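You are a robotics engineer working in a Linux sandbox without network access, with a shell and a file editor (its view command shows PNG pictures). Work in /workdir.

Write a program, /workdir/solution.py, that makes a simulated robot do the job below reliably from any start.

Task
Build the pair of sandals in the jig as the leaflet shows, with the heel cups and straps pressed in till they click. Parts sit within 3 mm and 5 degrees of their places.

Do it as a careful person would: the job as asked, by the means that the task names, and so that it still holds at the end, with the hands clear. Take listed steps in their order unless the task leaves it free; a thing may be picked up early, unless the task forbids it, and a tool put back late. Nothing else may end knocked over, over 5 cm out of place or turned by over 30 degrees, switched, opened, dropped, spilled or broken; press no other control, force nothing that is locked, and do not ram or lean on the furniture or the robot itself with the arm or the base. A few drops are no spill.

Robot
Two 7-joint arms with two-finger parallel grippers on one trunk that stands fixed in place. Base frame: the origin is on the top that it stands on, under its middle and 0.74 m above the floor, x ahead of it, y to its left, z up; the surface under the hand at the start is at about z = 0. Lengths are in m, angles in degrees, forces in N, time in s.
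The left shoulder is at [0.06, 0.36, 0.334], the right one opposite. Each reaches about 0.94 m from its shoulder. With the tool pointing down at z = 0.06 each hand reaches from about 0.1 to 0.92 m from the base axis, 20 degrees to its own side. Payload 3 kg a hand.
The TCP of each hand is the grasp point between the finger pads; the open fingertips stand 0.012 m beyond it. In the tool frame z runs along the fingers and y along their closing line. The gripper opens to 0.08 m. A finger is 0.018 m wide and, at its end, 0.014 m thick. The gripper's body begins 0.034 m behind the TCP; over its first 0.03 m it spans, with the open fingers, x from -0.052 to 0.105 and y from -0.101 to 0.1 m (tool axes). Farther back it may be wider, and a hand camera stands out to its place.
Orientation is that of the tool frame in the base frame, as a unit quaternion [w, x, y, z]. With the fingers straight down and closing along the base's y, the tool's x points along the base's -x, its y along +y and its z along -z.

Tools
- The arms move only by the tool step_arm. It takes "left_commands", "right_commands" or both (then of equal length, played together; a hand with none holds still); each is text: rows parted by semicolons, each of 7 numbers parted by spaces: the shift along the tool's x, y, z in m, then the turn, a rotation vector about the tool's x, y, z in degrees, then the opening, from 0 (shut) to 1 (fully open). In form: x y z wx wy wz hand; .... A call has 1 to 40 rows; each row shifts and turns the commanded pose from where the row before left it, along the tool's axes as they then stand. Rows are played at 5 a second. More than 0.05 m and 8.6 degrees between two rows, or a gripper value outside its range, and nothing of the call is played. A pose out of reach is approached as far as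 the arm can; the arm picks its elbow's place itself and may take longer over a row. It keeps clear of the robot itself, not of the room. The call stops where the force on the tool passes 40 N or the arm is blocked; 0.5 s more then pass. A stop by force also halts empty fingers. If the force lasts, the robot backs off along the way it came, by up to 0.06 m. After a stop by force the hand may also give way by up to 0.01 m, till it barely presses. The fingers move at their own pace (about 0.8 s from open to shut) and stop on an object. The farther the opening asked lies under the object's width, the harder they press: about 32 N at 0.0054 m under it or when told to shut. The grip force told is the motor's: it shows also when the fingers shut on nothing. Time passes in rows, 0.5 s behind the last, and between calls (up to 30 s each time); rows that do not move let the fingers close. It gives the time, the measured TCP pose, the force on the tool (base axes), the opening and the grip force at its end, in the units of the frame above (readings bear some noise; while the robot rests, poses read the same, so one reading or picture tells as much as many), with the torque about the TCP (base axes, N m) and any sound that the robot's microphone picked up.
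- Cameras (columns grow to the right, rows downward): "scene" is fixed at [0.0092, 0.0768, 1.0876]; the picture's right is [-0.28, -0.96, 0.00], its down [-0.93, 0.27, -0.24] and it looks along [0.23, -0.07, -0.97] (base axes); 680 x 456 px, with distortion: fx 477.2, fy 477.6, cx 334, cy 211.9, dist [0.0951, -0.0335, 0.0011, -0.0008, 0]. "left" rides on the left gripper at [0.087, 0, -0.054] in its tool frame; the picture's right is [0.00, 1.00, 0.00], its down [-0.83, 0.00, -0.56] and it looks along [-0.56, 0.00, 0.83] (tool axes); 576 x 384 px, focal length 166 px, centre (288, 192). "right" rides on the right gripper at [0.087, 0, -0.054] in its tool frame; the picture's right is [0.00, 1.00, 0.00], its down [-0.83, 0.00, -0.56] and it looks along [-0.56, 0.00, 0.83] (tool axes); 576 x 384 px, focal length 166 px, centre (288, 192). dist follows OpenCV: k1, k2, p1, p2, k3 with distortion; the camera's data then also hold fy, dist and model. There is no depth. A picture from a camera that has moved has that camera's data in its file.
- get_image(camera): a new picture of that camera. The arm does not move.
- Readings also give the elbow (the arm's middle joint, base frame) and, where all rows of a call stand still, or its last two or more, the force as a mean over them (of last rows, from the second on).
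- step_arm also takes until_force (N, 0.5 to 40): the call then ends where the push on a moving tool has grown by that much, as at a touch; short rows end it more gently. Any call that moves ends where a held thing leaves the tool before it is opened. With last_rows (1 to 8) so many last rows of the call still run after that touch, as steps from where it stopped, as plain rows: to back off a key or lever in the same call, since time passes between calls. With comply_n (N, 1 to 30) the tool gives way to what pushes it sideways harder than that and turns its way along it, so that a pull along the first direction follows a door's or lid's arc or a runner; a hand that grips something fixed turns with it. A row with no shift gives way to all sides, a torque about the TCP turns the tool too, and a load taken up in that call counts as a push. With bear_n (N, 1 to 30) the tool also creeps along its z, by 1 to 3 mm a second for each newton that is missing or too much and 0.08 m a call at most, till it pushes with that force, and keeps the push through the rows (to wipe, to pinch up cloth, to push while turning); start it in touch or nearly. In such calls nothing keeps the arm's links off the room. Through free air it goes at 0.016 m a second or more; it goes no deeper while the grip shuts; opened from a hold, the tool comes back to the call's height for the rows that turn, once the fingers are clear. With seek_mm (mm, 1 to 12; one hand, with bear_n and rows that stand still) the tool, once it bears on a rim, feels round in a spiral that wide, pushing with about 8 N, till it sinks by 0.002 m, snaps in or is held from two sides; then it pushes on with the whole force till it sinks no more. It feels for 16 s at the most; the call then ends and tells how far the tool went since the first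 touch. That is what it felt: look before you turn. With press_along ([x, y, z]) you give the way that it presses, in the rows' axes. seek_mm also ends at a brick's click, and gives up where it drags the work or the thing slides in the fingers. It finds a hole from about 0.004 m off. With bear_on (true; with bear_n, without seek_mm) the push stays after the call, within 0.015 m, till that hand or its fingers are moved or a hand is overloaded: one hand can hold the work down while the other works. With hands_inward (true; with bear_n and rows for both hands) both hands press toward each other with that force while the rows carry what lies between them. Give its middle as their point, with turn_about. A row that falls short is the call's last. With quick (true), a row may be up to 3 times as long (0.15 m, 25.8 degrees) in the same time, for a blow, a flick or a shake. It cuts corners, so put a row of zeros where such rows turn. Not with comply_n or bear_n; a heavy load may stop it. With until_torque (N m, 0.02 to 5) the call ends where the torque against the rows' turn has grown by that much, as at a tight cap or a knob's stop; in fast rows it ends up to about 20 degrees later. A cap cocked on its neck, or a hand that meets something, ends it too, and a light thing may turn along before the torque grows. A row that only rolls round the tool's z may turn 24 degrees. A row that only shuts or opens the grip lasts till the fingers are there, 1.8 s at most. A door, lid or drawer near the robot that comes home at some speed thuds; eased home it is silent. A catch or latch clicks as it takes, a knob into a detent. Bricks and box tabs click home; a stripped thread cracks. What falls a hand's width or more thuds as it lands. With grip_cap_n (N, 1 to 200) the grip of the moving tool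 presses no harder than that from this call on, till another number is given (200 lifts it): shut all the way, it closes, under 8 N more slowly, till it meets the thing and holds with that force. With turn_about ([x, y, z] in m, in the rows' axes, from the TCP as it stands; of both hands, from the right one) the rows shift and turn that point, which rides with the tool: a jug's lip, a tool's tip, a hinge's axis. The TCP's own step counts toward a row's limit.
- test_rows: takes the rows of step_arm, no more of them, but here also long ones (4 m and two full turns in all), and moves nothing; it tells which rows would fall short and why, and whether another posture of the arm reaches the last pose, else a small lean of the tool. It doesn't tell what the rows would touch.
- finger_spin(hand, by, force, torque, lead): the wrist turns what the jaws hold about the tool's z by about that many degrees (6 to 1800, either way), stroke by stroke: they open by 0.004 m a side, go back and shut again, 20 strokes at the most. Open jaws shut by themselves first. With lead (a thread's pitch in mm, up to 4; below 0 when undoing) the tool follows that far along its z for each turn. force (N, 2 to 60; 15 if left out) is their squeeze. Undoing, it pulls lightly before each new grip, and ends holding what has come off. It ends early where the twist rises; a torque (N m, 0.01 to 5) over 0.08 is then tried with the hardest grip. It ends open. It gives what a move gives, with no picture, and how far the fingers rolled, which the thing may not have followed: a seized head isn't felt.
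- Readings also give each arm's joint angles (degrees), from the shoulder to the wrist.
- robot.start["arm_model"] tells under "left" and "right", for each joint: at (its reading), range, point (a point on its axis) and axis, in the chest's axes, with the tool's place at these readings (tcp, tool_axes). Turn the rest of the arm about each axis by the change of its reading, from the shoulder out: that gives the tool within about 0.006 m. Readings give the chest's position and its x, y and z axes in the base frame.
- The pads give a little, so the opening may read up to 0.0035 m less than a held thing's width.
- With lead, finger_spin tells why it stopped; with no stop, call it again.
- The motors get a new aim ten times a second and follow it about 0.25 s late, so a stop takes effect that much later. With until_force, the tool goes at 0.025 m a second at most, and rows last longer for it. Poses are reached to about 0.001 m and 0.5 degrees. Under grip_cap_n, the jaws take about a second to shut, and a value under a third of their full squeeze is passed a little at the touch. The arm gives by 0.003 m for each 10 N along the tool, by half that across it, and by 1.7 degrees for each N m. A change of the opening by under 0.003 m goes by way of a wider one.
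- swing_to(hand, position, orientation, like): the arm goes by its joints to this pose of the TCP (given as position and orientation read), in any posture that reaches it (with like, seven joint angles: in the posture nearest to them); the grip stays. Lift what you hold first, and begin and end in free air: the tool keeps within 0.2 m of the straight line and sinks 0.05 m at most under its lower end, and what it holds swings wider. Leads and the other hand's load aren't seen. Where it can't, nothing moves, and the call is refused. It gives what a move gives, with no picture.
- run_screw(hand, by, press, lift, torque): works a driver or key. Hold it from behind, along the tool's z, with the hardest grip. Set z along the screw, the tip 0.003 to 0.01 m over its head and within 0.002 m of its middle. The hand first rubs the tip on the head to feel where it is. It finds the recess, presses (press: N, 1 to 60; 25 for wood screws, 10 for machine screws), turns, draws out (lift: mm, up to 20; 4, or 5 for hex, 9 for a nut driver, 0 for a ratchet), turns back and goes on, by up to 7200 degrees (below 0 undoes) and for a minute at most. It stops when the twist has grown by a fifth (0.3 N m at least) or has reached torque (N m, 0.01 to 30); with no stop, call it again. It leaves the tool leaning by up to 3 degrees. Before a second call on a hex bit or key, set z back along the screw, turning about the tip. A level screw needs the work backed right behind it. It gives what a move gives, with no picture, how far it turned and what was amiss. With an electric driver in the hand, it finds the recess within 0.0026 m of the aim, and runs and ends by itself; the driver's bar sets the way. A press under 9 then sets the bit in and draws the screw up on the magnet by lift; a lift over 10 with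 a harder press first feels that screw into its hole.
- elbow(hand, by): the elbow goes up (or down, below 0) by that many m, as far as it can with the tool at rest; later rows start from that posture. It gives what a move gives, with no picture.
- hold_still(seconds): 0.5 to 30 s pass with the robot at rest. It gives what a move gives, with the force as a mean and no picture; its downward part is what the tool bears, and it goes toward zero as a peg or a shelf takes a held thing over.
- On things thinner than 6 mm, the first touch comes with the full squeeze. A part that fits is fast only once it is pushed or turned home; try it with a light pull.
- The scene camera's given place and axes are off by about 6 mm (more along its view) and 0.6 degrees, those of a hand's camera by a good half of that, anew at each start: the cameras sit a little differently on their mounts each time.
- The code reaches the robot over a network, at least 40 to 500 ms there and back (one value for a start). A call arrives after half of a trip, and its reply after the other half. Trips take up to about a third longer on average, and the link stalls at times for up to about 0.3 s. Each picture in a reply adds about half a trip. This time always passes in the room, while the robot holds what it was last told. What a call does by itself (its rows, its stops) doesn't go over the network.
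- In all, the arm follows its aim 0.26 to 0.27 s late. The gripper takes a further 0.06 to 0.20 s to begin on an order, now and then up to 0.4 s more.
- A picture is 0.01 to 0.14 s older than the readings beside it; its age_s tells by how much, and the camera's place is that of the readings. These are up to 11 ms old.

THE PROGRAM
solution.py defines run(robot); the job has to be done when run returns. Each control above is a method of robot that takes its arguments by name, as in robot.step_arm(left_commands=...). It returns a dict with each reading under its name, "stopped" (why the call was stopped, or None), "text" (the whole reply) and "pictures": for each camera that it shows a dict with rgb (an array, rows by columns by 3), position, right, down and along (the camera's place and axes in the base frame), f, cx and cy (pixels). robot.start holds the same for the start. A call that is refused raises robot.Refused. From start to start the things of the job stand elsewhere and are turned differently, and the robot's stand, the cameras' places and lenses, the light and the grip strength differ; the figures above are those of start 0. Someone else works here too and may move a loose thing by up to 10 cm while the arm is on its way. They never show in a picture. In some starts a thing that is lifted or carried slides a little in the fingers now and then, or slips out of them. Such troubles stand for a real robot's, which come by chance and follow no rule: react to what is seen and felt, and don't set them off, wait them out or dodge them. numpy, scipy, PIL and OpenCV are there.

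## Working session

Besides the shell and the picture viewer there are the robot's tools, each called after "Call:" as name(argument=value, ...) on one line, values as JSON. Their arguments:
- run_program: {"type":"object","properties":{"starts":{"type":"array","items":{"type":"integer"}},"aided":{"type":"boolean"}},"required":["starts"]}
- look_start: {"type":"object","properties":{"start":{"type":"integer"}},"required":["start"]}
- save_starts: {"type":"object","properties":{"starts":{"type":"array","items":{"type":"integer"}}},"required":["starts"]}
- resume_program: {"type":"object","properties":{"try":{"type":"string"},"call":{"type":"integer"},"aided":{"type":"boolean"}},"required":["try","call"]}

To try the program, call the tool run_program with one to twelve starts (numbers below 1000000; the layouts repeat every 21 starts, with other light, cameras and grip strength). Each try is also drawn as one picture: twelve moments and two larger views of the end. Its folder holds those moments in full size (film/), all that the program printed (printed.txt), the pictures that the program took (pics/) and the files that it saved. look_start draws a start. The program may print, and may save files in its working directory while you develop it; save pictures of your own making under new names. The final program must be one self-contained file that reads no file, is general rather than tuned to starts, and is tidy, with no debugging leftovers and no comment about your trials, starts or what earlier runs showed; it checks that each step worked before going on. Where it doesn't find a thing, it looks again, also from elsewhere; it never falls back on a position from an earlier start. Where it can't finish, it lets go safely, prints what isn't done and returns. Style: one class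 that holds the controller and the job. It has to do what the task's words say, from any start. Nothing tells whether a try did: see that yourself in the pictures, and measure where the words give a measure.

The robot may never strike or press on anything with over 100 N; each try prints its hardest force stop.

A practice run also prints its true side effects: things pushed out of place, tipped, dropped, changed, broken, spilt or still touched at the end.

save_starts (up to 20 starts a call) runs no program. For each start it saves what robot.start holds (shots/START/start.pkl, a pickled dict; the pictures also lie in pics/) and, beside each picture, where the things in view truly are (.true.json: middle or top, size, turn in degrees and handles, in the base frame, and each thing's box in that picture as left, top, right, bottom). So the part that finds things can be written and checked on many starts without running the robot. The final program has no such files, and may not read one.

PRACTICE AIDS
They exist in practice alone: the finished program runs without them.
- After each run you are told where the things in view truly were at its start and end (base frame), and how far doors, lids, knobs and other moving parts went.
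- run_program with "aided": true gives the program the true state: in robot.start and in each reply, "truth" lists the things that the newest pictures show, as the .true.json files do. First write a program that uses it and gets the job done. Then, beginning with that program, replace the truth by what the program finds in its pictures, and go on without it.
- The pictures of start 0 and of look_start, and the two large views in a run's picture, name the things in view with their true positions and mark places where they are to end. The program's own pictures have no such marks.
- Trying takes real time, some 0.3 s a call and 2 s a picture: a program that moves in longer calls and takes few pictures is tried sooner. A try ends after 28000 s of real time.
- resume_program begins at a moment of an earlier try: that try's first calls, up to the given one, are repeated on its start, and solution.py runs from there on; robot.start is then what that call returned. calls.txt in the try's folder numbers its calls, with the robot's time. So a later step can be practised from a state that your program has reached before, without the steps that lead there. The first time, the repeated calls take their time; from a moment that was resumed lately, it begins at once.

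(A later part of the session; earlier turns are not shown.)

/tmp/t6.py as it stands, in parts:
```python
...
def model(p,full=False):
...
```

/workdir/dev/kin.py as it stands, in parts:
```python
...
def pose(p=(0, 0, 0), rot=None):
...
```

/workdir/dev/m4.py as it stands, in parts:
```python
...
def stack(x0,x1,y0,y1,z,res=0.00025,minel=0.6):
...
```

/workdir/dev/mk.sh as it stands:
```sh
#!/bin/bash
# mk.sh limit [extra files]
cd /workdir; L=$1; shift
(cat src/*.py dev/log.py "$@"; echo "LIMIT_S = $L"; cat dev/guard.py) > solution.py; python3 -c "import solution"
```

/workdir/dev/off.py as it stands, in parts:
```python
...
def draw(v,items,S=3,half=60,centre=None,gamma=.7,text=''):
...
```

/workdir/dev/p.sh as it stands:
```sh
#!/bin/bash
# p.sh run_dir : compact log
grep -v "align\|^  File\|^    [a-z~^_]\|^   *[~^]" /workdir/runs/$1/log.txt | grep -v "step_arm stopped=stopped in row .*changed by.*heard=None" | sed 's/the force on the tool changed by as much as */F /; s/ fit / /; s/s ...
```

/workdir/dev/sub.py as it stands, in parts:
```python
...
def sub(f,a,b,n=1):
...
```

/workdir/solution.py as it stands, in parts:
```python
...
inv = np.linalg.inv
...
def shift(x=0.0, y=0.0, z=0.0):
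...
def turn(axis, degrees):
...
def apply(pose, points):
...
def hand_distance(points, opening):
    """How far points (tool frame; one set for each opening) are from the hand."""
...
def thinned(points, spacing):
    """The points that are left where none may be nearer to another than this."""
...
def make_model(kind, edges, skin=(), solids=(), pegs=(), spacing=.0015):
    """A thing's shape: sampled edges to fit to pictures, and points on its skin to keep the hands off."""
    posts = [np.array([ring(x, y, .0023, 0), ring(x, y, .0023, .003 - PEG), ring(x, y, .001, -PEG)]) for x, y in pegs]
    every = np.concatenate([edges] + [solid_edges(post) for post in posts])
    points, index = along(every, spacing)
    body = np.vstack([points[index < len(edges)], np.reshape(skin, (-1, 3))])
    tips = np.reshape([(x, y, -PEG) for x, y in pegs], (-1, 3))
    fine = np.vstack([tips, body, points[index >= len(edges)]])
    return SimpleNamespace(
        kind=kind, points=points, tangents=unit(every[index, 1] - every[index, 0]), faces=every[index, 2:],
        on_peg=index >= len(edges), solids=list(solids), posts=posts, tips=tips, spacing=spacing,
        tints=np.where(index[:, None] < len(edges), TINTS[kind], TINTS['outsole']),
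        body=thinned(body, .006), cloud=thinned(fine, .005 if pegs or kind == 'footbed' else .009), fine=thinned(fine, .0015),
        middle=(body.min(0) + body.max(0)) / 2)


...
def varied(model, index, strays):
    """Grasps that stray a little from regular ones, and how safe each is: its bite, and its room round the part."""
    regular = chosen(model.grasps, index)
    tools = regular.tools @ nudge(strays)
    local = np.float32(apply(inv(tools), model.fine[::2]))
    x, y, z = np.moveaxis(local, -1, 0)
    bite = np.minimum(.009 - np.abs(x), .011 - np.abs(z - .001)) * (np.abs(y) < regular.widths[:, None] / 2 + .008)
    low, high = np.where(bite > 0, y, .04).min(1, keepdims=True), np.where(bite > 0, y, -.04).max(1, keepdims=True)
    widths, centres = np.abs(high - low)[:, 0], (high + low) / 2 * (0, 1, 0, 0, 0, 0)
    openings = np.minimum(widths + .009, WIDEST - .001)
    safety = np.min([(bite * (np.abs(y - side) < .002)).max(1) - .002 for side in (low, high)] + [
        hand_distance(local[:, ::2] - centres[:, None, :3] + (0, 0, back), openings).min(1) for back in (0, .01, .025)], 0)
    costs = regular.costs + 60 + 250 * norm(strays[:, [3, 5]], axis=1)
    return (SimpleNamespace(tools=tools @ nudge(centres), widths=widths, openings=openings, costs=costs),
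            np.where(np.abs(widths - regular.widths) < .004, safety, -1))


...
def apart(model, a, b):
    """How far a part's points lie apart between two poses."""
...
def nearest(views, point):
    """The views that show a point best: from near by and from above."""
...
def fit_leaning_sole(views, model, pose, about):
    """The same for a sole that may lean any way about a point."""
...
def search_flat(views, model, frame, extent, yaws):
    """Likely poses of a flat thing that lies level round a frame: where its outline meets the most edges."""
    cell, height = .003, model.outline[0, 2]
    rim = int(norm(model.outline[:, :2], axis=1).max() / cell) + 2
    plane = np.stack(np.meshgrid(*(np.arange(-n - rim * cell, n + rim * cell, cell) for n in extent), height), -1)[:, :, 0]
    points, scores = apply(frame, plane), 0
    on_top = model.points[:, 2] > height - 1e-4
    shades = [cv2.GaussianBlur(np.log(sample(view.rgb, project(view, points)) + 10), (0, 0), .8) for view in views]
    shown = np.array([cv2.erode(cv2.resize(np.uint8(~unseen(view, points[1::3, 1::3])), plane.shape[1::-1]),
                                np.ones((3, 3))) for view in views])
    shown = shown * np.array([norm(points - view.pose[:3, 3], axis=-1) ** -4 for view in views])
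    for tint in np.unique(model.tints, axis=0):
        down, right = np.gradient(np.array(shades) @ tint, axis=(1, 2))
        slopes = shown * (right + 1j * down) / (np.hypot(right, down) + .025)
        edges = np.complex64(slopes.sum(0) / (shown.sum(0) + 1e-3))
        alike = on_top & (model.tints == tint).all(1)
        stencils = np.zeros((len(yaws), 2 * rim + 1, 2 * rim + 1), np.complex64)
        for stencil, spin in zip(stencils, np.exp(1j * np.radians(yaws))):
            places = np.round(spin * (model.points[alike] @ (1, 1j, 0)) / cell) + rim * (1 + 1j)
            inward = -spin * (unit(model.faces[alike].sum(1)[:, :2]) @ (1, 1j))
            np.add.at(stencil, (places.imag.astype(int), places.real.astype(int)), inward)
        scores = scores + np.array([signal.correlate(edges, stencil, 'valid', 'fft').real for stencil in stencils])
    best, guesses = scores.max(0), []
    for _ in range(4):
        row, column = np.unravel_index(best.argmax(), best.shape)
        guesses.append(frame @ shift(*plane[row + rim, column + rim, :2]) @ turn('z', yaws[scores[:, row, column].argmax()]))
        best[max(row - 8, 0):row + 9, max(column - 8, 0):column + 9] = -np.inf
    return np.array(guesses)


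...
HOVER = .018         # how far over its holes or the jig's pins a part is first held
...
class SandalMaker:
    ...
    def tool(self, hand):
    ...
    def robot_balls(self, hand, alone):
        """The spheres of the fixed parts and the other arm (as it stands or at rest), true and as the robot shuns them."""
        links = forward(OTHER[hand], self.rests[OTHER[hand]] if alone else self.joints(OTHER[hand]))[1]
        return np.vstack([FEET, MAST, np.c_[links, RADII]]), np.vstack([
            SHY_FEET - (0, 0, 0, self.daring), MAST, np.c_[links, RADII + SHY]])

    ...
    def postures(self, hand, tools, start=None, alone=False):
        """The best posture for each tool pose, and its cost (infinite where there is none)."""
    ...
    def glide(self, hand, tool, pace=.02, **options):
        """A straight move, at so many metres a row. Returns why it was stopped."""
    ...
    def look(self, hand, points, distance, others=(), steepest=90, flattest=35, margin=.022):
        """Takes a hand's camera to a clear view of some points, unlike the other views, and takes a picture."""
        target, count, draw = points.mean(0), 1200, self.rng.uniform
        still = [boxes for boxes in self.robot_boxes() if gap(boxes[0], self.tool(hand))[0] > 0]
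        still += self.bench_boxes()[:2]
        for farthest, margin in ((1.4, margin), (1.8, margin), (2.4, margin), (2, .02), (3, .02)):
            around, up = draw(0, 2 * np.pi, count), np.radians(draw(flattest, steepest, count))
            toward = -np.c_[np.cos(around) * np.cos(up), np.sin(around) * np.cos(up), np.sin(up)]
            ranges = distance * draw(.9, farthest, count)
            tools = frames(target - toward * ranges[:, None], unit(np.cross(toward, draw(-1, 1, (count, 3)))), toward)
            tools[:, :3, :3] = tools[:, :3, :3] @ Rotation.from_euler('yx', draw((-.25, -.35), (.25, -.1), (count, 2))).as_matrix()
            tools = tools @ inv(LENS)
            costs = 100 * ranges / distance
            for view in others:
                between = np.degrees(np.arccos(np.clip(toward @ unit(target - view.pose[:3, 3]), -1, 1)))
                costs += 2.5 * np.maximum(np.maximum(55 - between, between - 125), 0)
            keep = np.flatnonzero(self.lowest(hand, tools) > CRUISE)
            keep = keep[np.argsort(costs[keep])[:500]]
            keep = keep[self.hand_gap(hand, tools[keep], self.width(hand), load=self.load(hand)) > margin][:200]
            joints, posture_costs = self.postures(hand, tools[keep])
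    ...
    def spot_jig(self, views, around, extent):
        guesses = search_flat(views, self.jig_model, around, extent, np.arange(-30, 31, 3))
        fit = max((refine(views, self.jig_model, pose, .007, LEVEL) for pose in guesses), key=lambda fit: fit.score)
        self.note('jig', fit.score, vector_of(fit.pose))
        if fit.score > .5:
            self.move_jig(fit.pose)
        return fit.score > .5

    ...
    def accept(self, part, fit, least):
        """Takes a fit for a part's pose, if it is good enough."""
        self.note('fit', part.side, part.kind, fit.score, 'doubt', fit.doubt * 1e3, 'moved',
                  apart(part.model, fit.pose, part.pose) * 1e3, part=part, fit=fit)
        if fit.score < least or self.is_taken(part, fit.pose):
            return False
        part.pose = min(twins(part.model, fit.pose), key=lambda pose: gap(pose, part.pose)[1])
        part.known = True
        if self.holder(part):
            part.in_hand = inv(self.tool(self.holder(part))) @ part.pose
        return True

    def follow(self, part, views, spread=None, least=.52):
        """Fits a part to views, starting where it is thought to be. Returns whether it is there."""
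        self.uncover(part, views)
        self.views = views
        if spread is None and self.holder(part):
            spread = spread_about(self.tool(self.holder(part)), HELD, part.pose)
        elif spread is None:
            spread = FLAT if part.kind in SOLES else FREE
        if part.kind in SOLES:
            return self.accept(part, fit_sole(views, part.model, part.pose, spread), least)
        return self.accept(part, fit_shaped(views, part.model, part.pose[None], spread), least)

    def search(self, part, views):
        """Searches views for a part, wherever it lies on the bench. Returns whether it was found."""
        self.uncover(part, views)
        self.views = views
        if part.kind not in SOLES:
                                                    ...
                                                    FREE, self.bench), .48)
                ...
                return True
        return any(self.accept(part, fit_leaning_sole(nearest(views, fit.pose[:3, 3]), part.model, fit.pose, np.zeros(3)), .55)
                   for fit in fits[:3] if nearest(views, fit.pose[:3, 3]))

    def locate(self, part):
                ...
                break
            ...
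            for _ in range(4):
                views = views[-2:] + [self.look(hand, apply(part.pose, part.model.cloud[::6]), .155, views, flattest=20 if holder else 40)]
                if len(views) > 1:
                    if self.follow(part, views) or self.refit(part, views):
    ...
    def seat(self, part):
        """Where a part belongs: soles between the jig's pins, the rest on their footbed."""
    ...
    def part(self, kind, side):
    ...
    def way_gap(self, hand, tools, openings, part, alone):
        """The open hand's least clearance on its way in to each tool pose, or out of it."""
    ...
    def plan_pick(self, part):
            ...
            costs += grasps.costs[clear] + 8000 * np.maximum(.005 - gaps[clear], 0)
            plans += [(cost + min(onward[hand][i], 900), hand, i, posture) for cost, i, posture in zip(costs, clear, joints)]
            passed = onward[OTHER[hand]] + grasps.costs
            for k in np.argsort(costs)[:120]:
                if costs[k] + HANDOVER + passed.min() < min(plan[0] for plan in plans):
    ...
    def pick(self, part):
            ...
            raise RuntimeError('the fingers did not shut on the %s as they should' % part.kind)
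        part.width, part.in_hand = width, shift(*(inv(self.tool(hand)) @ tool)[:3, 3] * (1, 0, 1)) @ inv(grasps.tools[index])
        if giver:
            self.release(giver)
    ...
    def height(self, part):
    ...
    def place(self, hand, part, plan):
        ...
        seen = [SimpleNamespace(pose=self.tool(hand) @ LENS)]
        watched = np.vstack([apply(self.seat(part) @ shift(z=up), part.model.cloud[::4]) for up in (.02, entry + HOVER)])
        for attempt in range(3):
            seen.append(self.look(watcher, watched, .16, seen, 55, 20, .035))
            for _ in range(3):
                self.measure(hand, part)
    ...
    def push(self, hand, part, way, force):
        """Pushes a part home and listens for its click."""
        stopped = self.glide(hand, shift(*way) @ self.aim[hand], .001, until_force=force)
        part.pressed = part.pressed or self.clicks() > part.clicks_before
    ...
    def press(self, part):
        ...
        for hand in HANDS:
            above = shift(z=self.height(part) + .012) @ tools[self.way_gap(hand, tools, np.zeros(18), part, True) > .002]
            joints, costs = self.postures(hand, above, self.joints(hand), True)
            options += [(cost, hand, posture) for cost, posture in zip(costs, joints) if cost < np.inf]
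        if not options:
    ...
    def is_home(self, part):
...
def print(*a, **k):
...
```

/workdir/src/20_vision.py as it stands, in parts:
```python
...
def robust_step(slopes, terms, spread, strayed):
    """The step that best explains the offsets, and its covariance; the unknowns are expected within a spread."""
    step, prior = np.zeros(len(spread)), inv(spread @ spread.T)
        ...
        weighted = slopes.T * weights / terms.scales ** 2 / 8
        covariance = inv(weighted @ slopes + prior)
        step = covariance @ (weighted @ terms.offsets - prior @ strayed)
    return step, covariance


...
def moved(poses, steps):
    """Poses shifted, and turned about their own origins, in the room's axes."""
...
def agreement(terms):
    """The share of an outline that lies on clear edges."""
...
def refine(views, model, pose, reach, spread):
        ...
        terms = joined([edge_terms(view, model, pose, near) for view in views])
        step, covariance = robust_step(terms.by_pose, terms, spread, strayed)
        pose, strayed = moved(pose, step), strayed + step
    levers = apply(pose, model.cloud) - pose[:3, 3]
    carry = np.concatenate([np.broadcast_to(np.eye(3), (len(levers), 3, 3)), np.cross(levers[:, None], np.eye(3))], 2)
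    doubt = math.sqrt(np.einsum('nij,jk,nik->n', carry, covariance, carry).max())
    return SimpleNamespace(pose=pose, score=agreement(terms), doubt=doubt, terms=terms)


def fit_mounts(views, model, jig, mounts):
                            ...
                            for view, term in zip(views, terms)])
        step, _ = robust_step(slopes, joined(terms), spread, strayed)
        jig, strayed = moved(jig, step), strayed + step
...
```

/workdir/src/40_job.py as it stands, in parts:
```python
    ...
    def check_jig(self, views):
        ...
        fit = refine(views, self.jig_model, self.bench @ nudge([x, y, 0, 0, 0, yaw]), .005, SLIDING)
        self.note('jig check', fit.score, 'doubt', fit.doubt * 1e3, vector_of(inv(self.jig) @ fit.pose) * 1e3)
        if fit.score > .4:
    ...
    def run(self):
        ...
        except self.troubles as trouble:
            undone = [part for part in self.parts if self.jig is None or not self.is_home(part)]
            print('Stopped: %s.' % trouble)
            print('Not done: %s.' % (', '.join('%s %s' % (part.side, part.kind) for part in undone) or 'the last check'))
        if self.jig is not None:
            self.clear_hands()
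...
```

```bash
cd /workdir && cat > /tmp/e2.py <<'EOF'
exec(open('/workdir/dev/sub.py').read())
sub(T,"""        body=thinned(body, .006), cloud=thinned(fine, .005 if pegs or kind == 'footbed' else .009), fine=thinned(fine, .0015),
        middle=(body.min(0) + body.max(0)) / 2)""","""        body=thinned(body, .006), cloud=thinned(fine, .005 if pegs or kind == 'footbed' else .009),
        fine=thinned(fine, .0015), middle=(body.min(0) + body.max(0)) / 2)""")
sub(T,"""    safety = np.min([(bite * (np.abs(y - side) < .002)).max(1) - .002 for side in (low, high)] + [
        hand_distance(local[:, ::2] - centres[:, None, :3] + (0, 0, back), openings).min(1) for back in (0, .01, .025)], 0)
""","""    centred = local[:, ::2] - centres[:, None, :3]
    safety = np.min([(bite * (np.abs(y - side) < .002)).max(1) - .002 for side in (low, high)]
                    + [hand_distance(centred + (0, 0, back), openings).min(1) for back in (0, .01, .025)], 0)
""")
sub(V,"""    plane = np.stack(np.meshgrid(*(np.arange(-n - rim * cell, n + rim * cell, cell) for n in extent), height), -1)[:, :, 0]
""","""    axes = [np.arange(-half - rim * cell, half + rim * cell, cell) for half in extent]
    plane = np.stack(np.meshgrid(*axes, height), -1)[:, :, 0]
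""")
sub(V,"""        guesses.append(frame @ shift(*plane[row + rim, column + rim, :2]) @ turn('z', yaws[scores[:, row, column].argmax()]))
""","""        yaw = yaws[scores[:, row, column].argmax()]
        guesses.append(frame @ shift(*plane[row + rim, column + rim, :2]) @ turn('z', yaw))
""")
sub(M,'''"""The spheres of the fixed parts and the other arm (as it stands or at rest), true and as the robot shuns them."""''',
'''"""The spheres of the fixed parts and the other arm (at rest, if alone): true, and as the robot shuns them."""''')
sub(M,"""            tools[:, :3, :3] = tools[:, :3, :3] @ Rotation.from_euler('yx', draw((-.25, -.35), (.25, -.1), (count, 2))).as_matrix()
""","""            off_centre = Rotation.from_euler('yx', draw((-.25, -.35), (.25, -.1), (count, 2)))
            tools[:, :3, :3] = tools[:, :3, :3] @ off_centre.as_matrix()
""")
sub(J,"""        return any(self.accept(part, fit_leaning_sole(nearest(views, fit.pose[:3, 3]), part.model, fit.pose, np.zeros(3)), .55)
                   for fit in fits[:3] if nearest(views, fit.pose[:3, 3]))
""","""        return any(self.accept(part, fit_leaning_sole(near, part.model, fit.pose, np.zeros(3)), .55)
                   for fit in fits[:3] if (near := nearest(views, fit.pose[:3, 3])))
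""")
sub(J,"""                views = views[-2:] + [self.look(hand, apply(part.pose, part.model.cloud[::6]), .155, views, flattest=20 if holder else 40)]
""","""                points = apply(part.pose, part.model.cloud[::6])
                views = views[-2:] + [self.look(hand, points, .155, views, flattest=20 if holder else 40)]
""")
sub(J,"""            plans += [(cost + min(onward[hand][i], 900), hand, i, posture) for cost, i, posture in zip(costs, clear, joints)]
""","""            plans += [(cost + min(onward[hand][i], 900), hand, i, posture)
                      for cost, i, posture in zip(costs, clear, joints)]
""")
sub(J,"""        part.width, part.in_hand = width, shift(*(inv(self.tool(hand)) @ tool)[:3, 3] * (1, 0, 1)) @ inv(grasps.tools[index])
""","""        part.width = width
        part.in_hand = shift(*(inv(self.tool(hand)) @ tool)[:3, 3] * (1, 0, 1)) @ inv(grasps.tools[index])
""")
sub(J,"""        watched = np.vstack([apply(self.seat(part) @ shift(z=up), part.model.cloud[::4]) for up in (.02, entry + HOVER)])
        for attempt in range(3):
""","""        watched = np.vstack([apply(self.seat(part) @ shift(z=up), part.model.cloud[::4])
                             for up in (.02, entry + HOVER)])
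        for _ in range(3):
""")
sub(J,"""            above = shift(z=self.height(part) + .012) @ tools[self.way_gap(hand, tools, np.zeros(18), part, True) > .002]
            joints, costs = self.postures(hand, above, self.joints(hand), True)
""","""            clear = tools[self.way_gap(hand, tools, np.zeros(len(tools)), part, True) > .002]
            joints, costs = self.postures(hand, shift(z=self.height(part) + .012) @ clear, self.joints(hand), True)
""")
sub(J,"""            undone = [part for part in self.parts if self.jig is None or not self.is_home(part)]
            print('Stopped: %s.' % trouble)
            print('Not done: %s.' % (', '.join('%s %s' % (part.side, part.kind) for part in undone) or 'the last check'))
""","""            undone = ['%s %s' % (part.side, part.kind) for part in self.parts if not self.is_home(part)]
            print('Stopped: %s.' % trouble)
            print('Not done: %s.' % (', '.join(undone) or 'the last check'))
""")
EOF
python3 /tmp/e2.py && cat > dev/final.py <<'EOF'
"""Builds the tidy solution.py from src."""
import glob, re, sys
s = ''.join(open(f).read() for f in sorted(glob.glob('/workdir/src/*.py')))
s = s.replace("""'moved',
                  apart(part.model, fit.pose, part.pose) * 1e3, part=part, fit=fit)""", "'moved')")
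s = re.sub(r'^ *(best and )?self\.note\(.*\n', '', s, flags=re.M)
s = re.sub(r'^ *self\.views = views\n', '', s, flags=re.M)
s = s.replace("stopped = self.glide(hand, shift(*way) @ self.aim[hand], .001, until_force=force)", "self.glide(hand, shift(*way) @ self.aim[hand], .001, until_force=force)")
assert 'self.note' not in s and 'self.views' not in s
open(sys.argv[1], 'w').write(s)
EOF
python3 dev/final.py /tmp/final_try.py && python3 -c "import sys; sys.path.insert(0,'/tmp'); import final_try" && awk 'length>120' /tmp/final_try.py; python3 -m pyflakes /tmp/final_try.py 2>&1 | head; grep -n "doubt\|\.terms\|on_peg\|\.fixed\|\.rest\b" /tmp/final_try.py | cut -c1-150; wc /tmp/final_try.py
```

```text
python3.13: No module named pyflakes
326:        on_peg=index >= len(edges), solids=list(solids), posts=posts, tips=tips, spacing=spacing,
621:        scales=reaches / 4, on_peg=model.on_peg[index], by_camera=-np.c_[slopes, np.cross(local, slopes)],
664:    doubt = math.sqrt(np.einsum('nij,jk,nik->n', carry, covariance, carry).max())
665:    return SimpleNamespace(pose=pose, score=agreement(terms), doubt=doubt, terms=terms)
1205:        if not (self.rest(hand) or self.rest(OTHER[hand]) and self.rest(hand)):
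1361:            view.blockers = view.fixed + self.bench_boxes(part)
1586:            part.rest = part.pose
1655:        poses, costs = part.rest[None], np.zeros(1)
1657:            ways_up = [part.rest, self.seat(part), part.pose] * (count // 3)
  1942  12868 107002 /tmp/final_try.py
```

```bash
cd /workdir && cat > /tmp/e3.py <<'EOF'
exec(open('/workdir/dev/sub.py').read())
sub(T,"        on_peg=index >= len(edges), solids=list(solids),","        solids=list(solids),")
sub(V,"scales=reaches / 4, on_peg=model.on_peg[index], by_camera","scales=reaches / 4, by_camera")
sub(V,"""        step, covariance = robust_step(terms.by_pose, terms, spread, strayed)
        pose, strayed = moved(pose, step), strayed + step
    levers = apply(pose, model.cloud) - pose[:3, 3]
    carry = np.concatenate([np.broadcast_to(np.eye(3), (len(levers), 3, 3)), np.cross(levers[:, None], np.eye(3))], 2)
    doubt = math.sqrt(np.einsum('nij,jk,nik->n', carry, covariance, carry).max())
    return SimpleNamespace(pose=pose, score=agreement(terms), doubt=doubt, terms=terms)
""","""        step = robust_step(terms.by_pose, terms, spread, strayed)
        pose, strayed = moved(pose, step), strayed + step
    return SimpleNamespace(pose=pose, score=agreement(terms))
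""")
sub(V,"step, _ = robust_step(","step = robust_step(")
sub(V,"""The step that best explains the offsets, and its covariance; the unknowns""","""The step that best explains the offsets; the unknowns""")
sub(V,"""        covariance = inv(weighted @ slopes + prior)
        step = covariance @ (weighted @ terms.offsets - prior @ strayed)
    return step, covariance
""","""        step = np.linalg.solve(weighted @ slopes + prior, weighted @ terms.offsets - prior @ strayed)
    return step
""")
sub(J,"'doubt', fit.doubt * 1e3, ","",2)
EOF
python3 /tmp/e3.py && python3 dev/final.py /tmp/final_try.py && cat > dev/unused.py <<'EOF'
import ast, sys, collections
t = ast.parse(open(sys.argv[1]).read())
loads = collections.Counter(); defs = []
for n in ast.walk(t):
    if isinstance(n, ast.Name) and isinstance(n.ctx, ast.Load): loads[n.id] += 1
    if isinstance(n, ast.Attribute) and isinstance(n.ctx, ast.Load): loads[n.attr] += 1
for n in ast.walk(t):
    if isinstance(n, ast.FunctionDef):
        if not loads[n.name]: print('unused def', n.name)
        used = {x.id for x in ast.walk(n) if isinstance(x, ast.Name) and isinstance(x.ctx, ast.Load)}
        for x in ast.walk(n):
            if isinstance(x, ast.Name) and isinstance(x.ctx, ast.Store) and x.id not in used and x.id != '_': print('unused local', n.name, x.id)
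        for a in n.args.args:
            if a.arg not in used: print('unused arg', n.name, a.arg)
        if not ast.get_docstring(n) and len(n.body) > 3: print('no doc', n.name)
    if isinstance(n, ast.Attribute) and isinstance(n.ctx, ast.Store) and not loads[n.attr]: print('unused attr', n.attr)
    if isinstance(n, ast.Call) and getattr(n.func, 'id', '') == 'SimpleNamespace':
        for k in n.keywords:
            if k.arg and not loads[k.arg]: print('unused field', k.arg)
for n in t.body:
    if isinstance(n, ast.Assign):
        for x in n.targets:
            if isinstance(x, ast.Name) and not loads[x.id]: print('unused const', x.id)
    if isinstance(n, (ast.Import, ast.ImportFrom)):
        for a in n.names:
            if not loads[a.asname or a.name]: print('unused import', a.name)
EOF
python3 dev/unused.py /tmp/final_try.py; dev/mk.sh 4200; rm -f log.txt
```

```text
no doc link
no doc project
no doc sample
unused def __init__
no doc __init__
no doc tool
no doc spot_jig
unused arg next_grips self
no doc free
```

Call:
run_program(starts=[43,46,47,49,50,56,60], aided=true)

```text
start 43: the program ran to its end; ended at 1181 s after 631 calls; force stops 0; side effects: none; picture: runs/036_start43/film.png
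truly, at the start (base frame, m): left sandal outsole middle [0.412, 0.365, 0.02], turned 0.0 degrees; left sandal midsole middle [0.412, 0.17, 0.022], turned 0.0 degrees; left sandal footbed middle [0.412, 0.268, 0.02], turned 0.0 degrees; heel cushion middle [0.252, 0.145, 0.021], turned -90.0 degrees; right sandal outsole middle [0.412, -0.385, 0.02], turned 0.0 degrees; right sandal midsole middle [0.412, -0.19, 0.022], turned 0.0 degrees; right sandal footbed middle [0.412, -0.288, 0.02], turned 0.0 degrees; heel cushion middle [0.252, -0.165, 0.021], turned -90.0 degrees; heel cup middle [0.184, 0.213, 0.025], turned -31.0 degrees; instep strap middle [0.198, 0.008, 0.016], turned 0.0 degrees; toe strap middle [0.255, 0.473, 0.023], turned -15.0 degrees; heel cup middle [0.209, -0.477, 0.025], turned -113.0 degrees; instep strap middle [0.181, -0.099, 0.01], turned -92.0 degrees; toe strap middle [0.191, -0.347, 0.023], turned 175.0 degrees; sandal leaflet middle [0.639, -0.002, 0.133], turned -91.0 degrees; sandal jig middle [0.367, -0.01, 0.03], turned -90.0 degrees
truly, at the end (base frame, m): left sandal outsole middle [0.368, 0.043, 0.024], turned 0.0 degrees; left sandal midsole middle [0.368, 0.042, 0.032], turned 0.0 degrees; left sandal footbed middle [0.368, 0.043, 0.039], turned -1.0 degrees; heel cushion middle [0.306, 0.042, 0.04], turned -65.0 degrees; right sandal outsole middle [0.367, -0.063, 0.024], turned 0.0 degrees; right sandal midsole middle [0.367, -0.062, 0.032], turned 0.0 degrees; right sandal footbed middle [0.367, -0.063, 0.039], turned 0.0 degrees; heel cushion middle [0.305, -0.063, 0.04], turned -111.0 degrees; heel cup middle [0.302, 0.043, 0.048], turned 1.0 degrees; instep strap middle [0.379, 0.047, 0.053], turned 0.0 degrees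; toe strap middle [0.42, 0.041, 0.047], turned -1.0 degrees; heel cup middle [0.3, -0.062, 0.048], turned 0.0 degrees; instep strap middle [0.378, -0.066, 0.053], turned 0.0 degrees; toe strap middle [0.418, -0.061, 0.047], turned 179.0 degrees
Trying again: the right arm found no way to its goal.
Trying again: the right hand finds no place to look from.
Both sandals are built.
real 1966 s, cpu 450 s

start 46: the program ran to its end; ended at 1078 s after 567 calls; force stops 0; side effects: none; picture: runs/036_start46/film.png
truly, at the start (base frame, m): left sandal outsole middle [0.412, 0.465, 0.02], turned 0.0 degrees; left sandal midsole middle [0.412, 0.27, 0.022], turned 0.0 degrees; left sandal footbed middle [0.412, 0.368, 0.02], turned 0.0 degrees; heel cushion middle [0.252, 0.245, 0.021], turned -90.0 degrees; right sandal outsole middle [0.412, -0.285, 0.02], turned 0.0 degrees; right sandal midsole middle [0.412, -0.09, 0.022], turned 0.0 degrees; right sandal footbed middle [0.412, -0.188, 0.02], turned 0.0 degrees; heel cushion middle [0.252, -0.065, 0.021], turned -90.0 degrees; instep strap middle [0.389, 0.545, 0.03], turned -133.0 degrees; toe strap middle [0.185, 0.204, 0.015], turned -11.0 degrees; heel cup middle [0.377, -0.368, 0.025], turned -151.0 degrees; instep strap middle [0.183, -0.209, 0.03], turned 83.0 degrees; toe strap middle [0.172, -0.286, 0.023], turned -32.0 degrees
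truly, at the end (base frame, m): left sandal outsole middle [0.368, 0.142, 0.024], turned 0.0 degrees; left sandal midsole middle [0.368, 0.142, 0.032], turned 0.0 degrees; left sandal footbed middle [0.368, 0.142, 0.039], turned 0.0 degrees; heel cushion middle [0.305, 0.141, 0.04], turned 108.0 degrees; right sandal outsole middle [0.367, 0.038, 0.024], turned 0.0 degrees; right sandal midsole middle [0.367, 0.038, 0.032], turned 0.0 degrees; right sandal footbed middle [0.366, 0.038, 0.039], turned 0.0 degrees; heel cushion middle [0.302, 0.038, 0.04], turned -70.0 degrees; heel cup middle [0.302, 0.141, 0.048], turned 0.0 degrees; instep strap middle [0.379, 0.146, 0.053], turned 180.0 degrees; toe strap middle [0.42, 0.141, 0.047], turned 0.0 degrees; heel cup middle [0.301, 0.038, 0.048], turned 0.0 degrees; instep strap middle [0.378, 0.034, 0.053], turned 0.0 degrees; toe strap middle [0.419, 0.04, 0.047], turned 0.0 degrees
Trying again: the toe strap could not be handed over.
Both sandals are built.
real 1561 s, cpu 245 s

start 47: the program ran to its end; ended at 1251 s after 643 calls; force stops 0; side effects: none; picture: runs/036_start47/film.png
truly, at the start (base frame, m): left sandal outsole middle [0.412, 0.465, 0.02], turned 0.0 degrees; left sandal midsole middle [0.412, 0.27, 0.022], turned 0.0 degrees; left sandal footbed middle [0.412, 0.368, 0.02], turned 0.0 degrees; heel cushion middle [0.252, 0.245, 0.021], turned -90.0 degrees; right sandal outsole middle [0.412, -0.285, 0.02], turned 0.0 degrees; right sandal midsole middle [0.412, -0.09, 0.022], turned 0.0 degrees; right sandal footbed middle [0.412, -0.188, 0.02], turned 0.0 degrees; heel cushion middle [0.252, -0.065, 0.021], turned -90.0 degrees; heel cup middle [0.184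, 0.092, 0.025], turned 62.0 degrees; instep strap middle [0.306, 0.534, 0.015], turned 116.0 degrees; toe strap middle [0.169, 0.495, 0.01], turned -155.0 degrees; heel cup middle [0.315, -0.395, 0.025], turned -159.0 degrees; instep strap middle [0.132, -0.135, 0.01], turned -30.0 degrees; toe strap middle [0.195, -0.019, 0.016], turned 0.0 degrees; sandal leaflet middle [0.64, 0.068, 0.133], turned -91.0 degrees; sandal jig middle [0.367, 0.09, 0.03], turned -90.0 degrees
truly, at the end (base frame, m): left sandal outsole middle [0.366, 0.143, 0.024], turned 0.0 degrees; left sandal midsole middle [0.366, 0.143, 0.032], turned 0.0 degrees; left sandal footbed middle [0.366, 0.143, 0.039], turned 0.0 degrees; heel cushion middle [0.303, 0.142, 0.04], turned -113.0 degrees; right sandal outsole middle [0.367, 0.037, 0.024], turned 0.0 degrees; right sandal midsole middle [0.367, 0.038, 0.032], turned 0.0 degrees; right sandal footbed middle [0.367, 0.037, 0.039], turned 0.0 degrees; heel cushion middle [0.303, 0.037, 0.04], turned -111.0 degrees; heel cup middle [0.3, 0.142, 0.048], turned 1.0 degrees; instep strap middle [0.377, 0.147, 0.053], turned -179.0 degrees; toe strap middle [0.418, 0.141, 0.047], turned -1.0 degrees; heel cup middle [0.3, 0.037, 0.048], turned 1.0 degrees; instep strap middle [0.378, 0.033, 0.053], turned -180.0 degrees; toe strap middle [0.418, 0.039, 0.047], turned 0.0 degrees
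Both sandals are built.
real 1829 s, cpu 353 s

start 49: the program ran to its end; ended at 1320 s after 642 calls; force stops 0; side effects: none; picture: runs/036_start49/film.png
truly, at the start (base frame, m): left sandal outsole middle [0.412, 0.315, 0.02], turned 0.0 degrees; left sandal midsole middle [0.412, 0.12, 0.022], turned 0.0 degrees; left sandal footbed middle [0.412, 0.218, 0.02], turned 0.0 degrees; heel cushion middle [0.252, 0.095, 0.021], turned -90.0 degrees; right sandal outsole middle [0.412, -0.435, 0.02], turned 0.0 degrees; right sandal midsole middle [0.412, -0.24, 0.022], turned 0.0 degrees; right sandal footbed middle [0.412, -0.338, 0.02], turned 0.0 degrees; heel cushion middle [0.252, -0.215, 0.021], turned -90.0 degrees; heel cup middle [0.162, 0.07, 0.025], turned 133.0 degrees; instep strap middle [0.172, 0.202, 0.01], turned -32.0 degrees; toe strap middle [0.221, 0.402, 0.015], turned -129.0 degrees; heel cup middle [0.465, -0.517, 0.025], turned 12.0 degrees; instep strap middle [0.147, -0.139, 0.01], turned -51.0 degrees; toe strap middle [0.18, -0.481, 0.011], turned 35.0 degrees; sandal leaflet middle [0.643, -0.078, 0.133], turned -90.0 degrees; sandal jig middle [0.367, -0.06, 0.03], turned -90.0 degrees
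truly, at the end (base frame, m): left sandal outsole middle [0.366, -0.008, 0.024], turned 0.0 degrees; left sandal midsole middle [0.366, -0.008, 0.032], turned 0.0 degrees; left sandal footbed middle [0.366, -0.008, 0.039], turned 0.0 degrees; heel cushion middle [0.302, -0.008, 0.04], turned -89.0 degrees; right sandal outsole middle [0.368, -0.113, 0.024], turned 0.0 degrees; right sandal midsole middle [0.368, -0.112, 0.032], turned 0.0 degrees; right sandal footbed middle [0.368, -0.112, 0.039], turned 0.0 degrees; heel cushion middle [0.304, -0.111, 0.04], turned -70.0 degrees; heel cup middle [0.3, -0.008, 0.048], turned 0.0 degrees; instep strap middle [0.377, -0.004, 0.053], turned -1.0 degrees; toe strap middle [0.418, -0.009, 0.047], turned 0.0 degrees; heel cup middle [0.301, -0.112, 0.048], turned 0.0 degrees; instep strap middle [0.379, -0.117, 0.053], turned -1.0 degrees; toe strap middle [0.419, -0.112, 0.047], turned 179.0 degrees
Trying again: the toe strap could not be handed over.
Trying again: the right arm found no way to its goal.
Both sandals are built.
real 1833 s, cpu 310 s

start 50: the program ran to its end; ended at 1204 s after 400 calls; force stops 0; side effects: none; picture: runs/036_start50/film.png
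truly, at the start (base frame, m): left sandal outsole middle [0.412, 0.365, 0.02], turned 0.0 degrees; left sandal midsole middle [0.412, 0.17, 0.022], turned 0.0 degrees; left sandal footbed middle [0.412, 0.268, 0.02], turned 0.0 degrees; heel cushion middle [0.252, 0.145, 0.021], turned -90.0 degrees; right sandal outsole middle [0.412, -0.385, 0.02], turned 0.0 degrees; right sandal midsole middle [0.412, -0.19, 0.022], turned 0.0 degrees; right sandal footbed middle [0.412, -0.288, 0.02], turned 0.0 degrees; heel cushion middle [0.252, -0.165, 0.021], turned -90.0 degrees; heel cup middle [0.169, -0.01, 0.025], turned -167.0 degrees; instep strap middle [0.174, 0.193, 0.01], turned -74.0 degrees; toe strap middle [0.243, 0.427, 0.023], turned 93.0 degrees; heel cup middle [0.188, -0.289, 0.025], turned 19.0 degrees; instep strap middle [0.189, -0.147, 0.03], turned -130.0 degrees; toe strap middle [0.242, -0.484, 0.023], turned 118.0 degrees; sandal leaflet middle [0.637, -0.01, 0.133], turned -90.0 degrees; sandal jig middle [0.367, -0.01, 0.03], turned -90.0 degrees
truly, at the end (base frame, m): left sandal outsole middle [0.368, 0.043, 0.024], turned 0.0 degrees; left sandal midsole middle [0.368, 0.043, 0.032], turned 0.0 degrees; left sandal footbed middle [0.412, 0.268, 0.02], turned 0.0 degrees; heel cushion middle [0.252, 0.145, 0.021], turned -90.0 degrees; right sandal outsole middle [0.367, -0.063, 0.024], turned 0.0 degrees; right sandal midsole middle [0.412, -0.19, 0.022], turned 0.0 degrees; right sandal footbed middle [0.412, -0.288, 0.02], turned 0.0 degrees; heel cushion middle [0.252, -0.165, 0.021], turned -90.0 degrees; heel cup middle [0.169, -0.01, 0.025], turned -167.0 degrees; instep strap middle [0.174, 0.193, 0.01], turned -74.0 degrees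; toe strap middle [0.243, 0.427, 0.023], turned 93.0 degrees; heel cup middle [0.188, -0.289, 0.025], turned 19.0 degrees; instep strap middle [0.189, -0.147, 0.03], turned -130.0 degrees; toe strap middle [0.242, -0.484, 0.023], turned 118.0 degrees; sandal jig middle [0.367, -0.01, 0.03], turned -90.0 degrees; sandal board middle [0.367, -0.01, 0.015], turned -90.0 degrees
Trying again: the midsole is not where it was.
Trying again: the midsole is not to be found.
Trying again: the midsole is not to be found.
Trying again: the midsole is not to be found.
Trying again: the midsole is not to be found.
Trying again: the midsole is not to be found.
Trying again: the midsole is not to be found.
Trying again: the midsole is not to be found.
Trying again: the midsole is not to be found.
Trying again: the midsole is not to be found.
Trying again: the midsole is not to be found.
Trying again: the midsole is not to be found.
DEV STOP too many troubles
real 2001 s, cpu 834 s

start 56: the program ran to its end; ended at 1157 s after 636 calls; force stops 0; side effects: none; picture: runs/036_start56/film.png
truly, at the start (base frame, m): left sandal outsole middle [0.412, 0.265, 0.02], turned 0.0 degrees; left sandal midsole middle [0.412, 0.07, 0.022], turned 0.0 degrees; left sandal footbed middle [0.412, 0.168, 0.02], turned 0.0 degrees; heel cushion middle [0.252, 0.045, 0.021], turned -90.0 degrees; right sandal outsole middle [0.412, -0.485, 0.02], turned 0.0 degrees; right sandal midsole middle [0.412, -0.29, 0.022], turned 0.0 degrees; right sandal footbed middle [0.412, -0.388, 0.02], turned 0.0 degrees; heel cushion middle [0.252, -0.265, 0.021], turned -90.0 degrees; heel cup middle [0.152, 0.081, 0.025], turned -148.0 degrees; instep strap middle [0.183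, -0.071, 0.01], turned -86.0 degrees; toe strap middle [0.214, 0.355, 0.023], turned 114.0 degrees; heel cup middle [0.194, -0.202, 0.025], turned 142.0 degrees; instep strap middle [0.239, -0.565, 0.03], turned -41.0 degrees; sandal leaflet middle [0.637, -0.11, 0.133], turned -90.0 degrees; sandal jig middle [0.367, -0.11, 0.03], turned -90.0 degrees; sandal board middle [0.367, -0.11, 0.015], turned -90.0 degrees
truly, at the end (base frame, m): left sandal outsole middle [0.366, -0.058, 0.024], turned 0.0 degrees; left sandal midsole middle [0.367, -0.057, 0.032], turned 0.0 degrees; left sandal footbed middle [0.367, -0.057, 0.039], turned 0.0 degrees; heel cushion middle [0.304, -0.059, 0.04], turned -70.0 degrees; right sandal outsole middle [0.366, -0.163, 0.024], turned 0.0 degrees; right sandal midsole middle [0.366, -0.162, 0.032], turned 0.0 degrees; right sandal footbed middle [0.366, -0.162, 0.039], turned 0.0 degrees; heel cushion middle [0.303, -0.162, 0.04], turned -90.0 degrees; heel cup middle [0.3, -0.058, 0.048], turned 1.0 degrees; instep strap middle [0.377, -0.054, 0.053], turned 1.0 degrees; toe strap middle [0.418, -0.059, 0.047], turned -1.0 degrees; heel cup middle [0.3, -0.162, 0.048], turned 0.0 degrees; instep strap middle [0.378, -0.166, 0.053], turned -180.0 degrees; toe strap middle [0.418, -0.161, 0.047], turned 180.0 degrees
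Trying again: the midsole slipped out of the right hand.
Both sandals are built.
real 1681 s, cpu 267 s

start 60: the program ran to its end; ended at 1113 s after 399 calls; force stops 0; side effects: sd midsole left is still touched; picture: runs/036_start60/film.png
truly, at the start (base frame, m): left sandal outsole middle [0.412, 0.265, 0.02], turned 0.0 degrees; left sandal midsole middle [0.412, 0.07, 0.022], turned 0.0 degrees; left sandal footbed middle [0.412, 0.168, 0.02], turned 0.0 degrees; heel cushion middle [0.252, 0.045, 0.021], turned -90.0 degrees; right sandal outsole middle [0.412, -0.486, 0.02], turned 0.0 degrees; right sandal midsole middle [0.412, -0.291, 0.022], turned 0.0 degrees; right sandal footbed middle [0.412, -0.388, 0.02], turned 0.0 degrees; heel cushion middle [0.252, -0.265, 0.021], turned -90.0 degrees; heel cup middle [0.174, -0.158, 0.025], turned 162.0 degrees; instep strap middle [0.228, 0.341, 0.011], turned 79.0 degrees; toe strap middle [0.349, 0.346, 0.023], turned 119.0 degrees; heel cup middle [0.179, -0.085, 0.025], turned -106.0 degrees; instep strap middle [0.306, -0.567, 0.015], turned 111.0 degrees; sandal leaflet middle [0.641, -0.003, 0.133], turned -89.0 degrees
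truly, at the end (base frame, m): left sandal outsole middle [0.366, -0.058, 0.024], turned 0.0 degrees; left sandal midsole middle [0.446, 0.084, 0.174], turned 139.0 degrees; left sandal footbed middle [0.412, 0.168, 0.02], turned 0.0 degrees; heel cushion middle [0.252, 0.045, 0.021], turned -90.0 degrees; right sandal outsole middle [0.366, -0.163, 0.024], turned 0.0 degrees; right sandal midsole middle [0.412, -0.291, 0.022], turned 0.0 degrees; right sandal footbed middle [0.412, -0.388, 0.02], turned 0.0 degrees; heel cushion middle [0.252, -0.265, 0.021], turned -90.0 degrees; heel cup middle [0.174, -0.158, 0.025], turned 162.0 degrees; instep strap middle [0.228, 0.341, 0.011], turned 79.0 degrees; toe strap middle [0.349, 0.346, 0.023], turned 119.0 degrees; heel cup middle [0.179, -0.085, 0.025], turned -106.0 degrees; instep strap middle [0.306, -0.567, 0.015], turned 104.0 degrees; sandal leaflet middle [0.641, -0.003, 0.133], turned -89.0 degrees; sandal jig middle [0.367, -0.11, 0.03], turned -90.0 degrees; sandal board middle [0.367, -0.11, 0.015], turned -90.0 degrees
Trying again: the midsole is not where it was.
Trying again: the midsole is not where it was.
Trying again: the midsole is not to be found.
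Trying again: the midsole is not to be found.
Trying again: the midsole is not to be found.
Trying again: the midsole is not to be found.
Trying again: the midsole is not to be found.
Trying again: the midsole is not to be found.
Trying again: the midsole is not to be found.
Trying again: the midsole is not to be found.
Trying again: the midsole is not to be found.
Trying again: the midsole is not to be found.
DEV STOP too many troubles
real 1993 s, cpu 661 s
```

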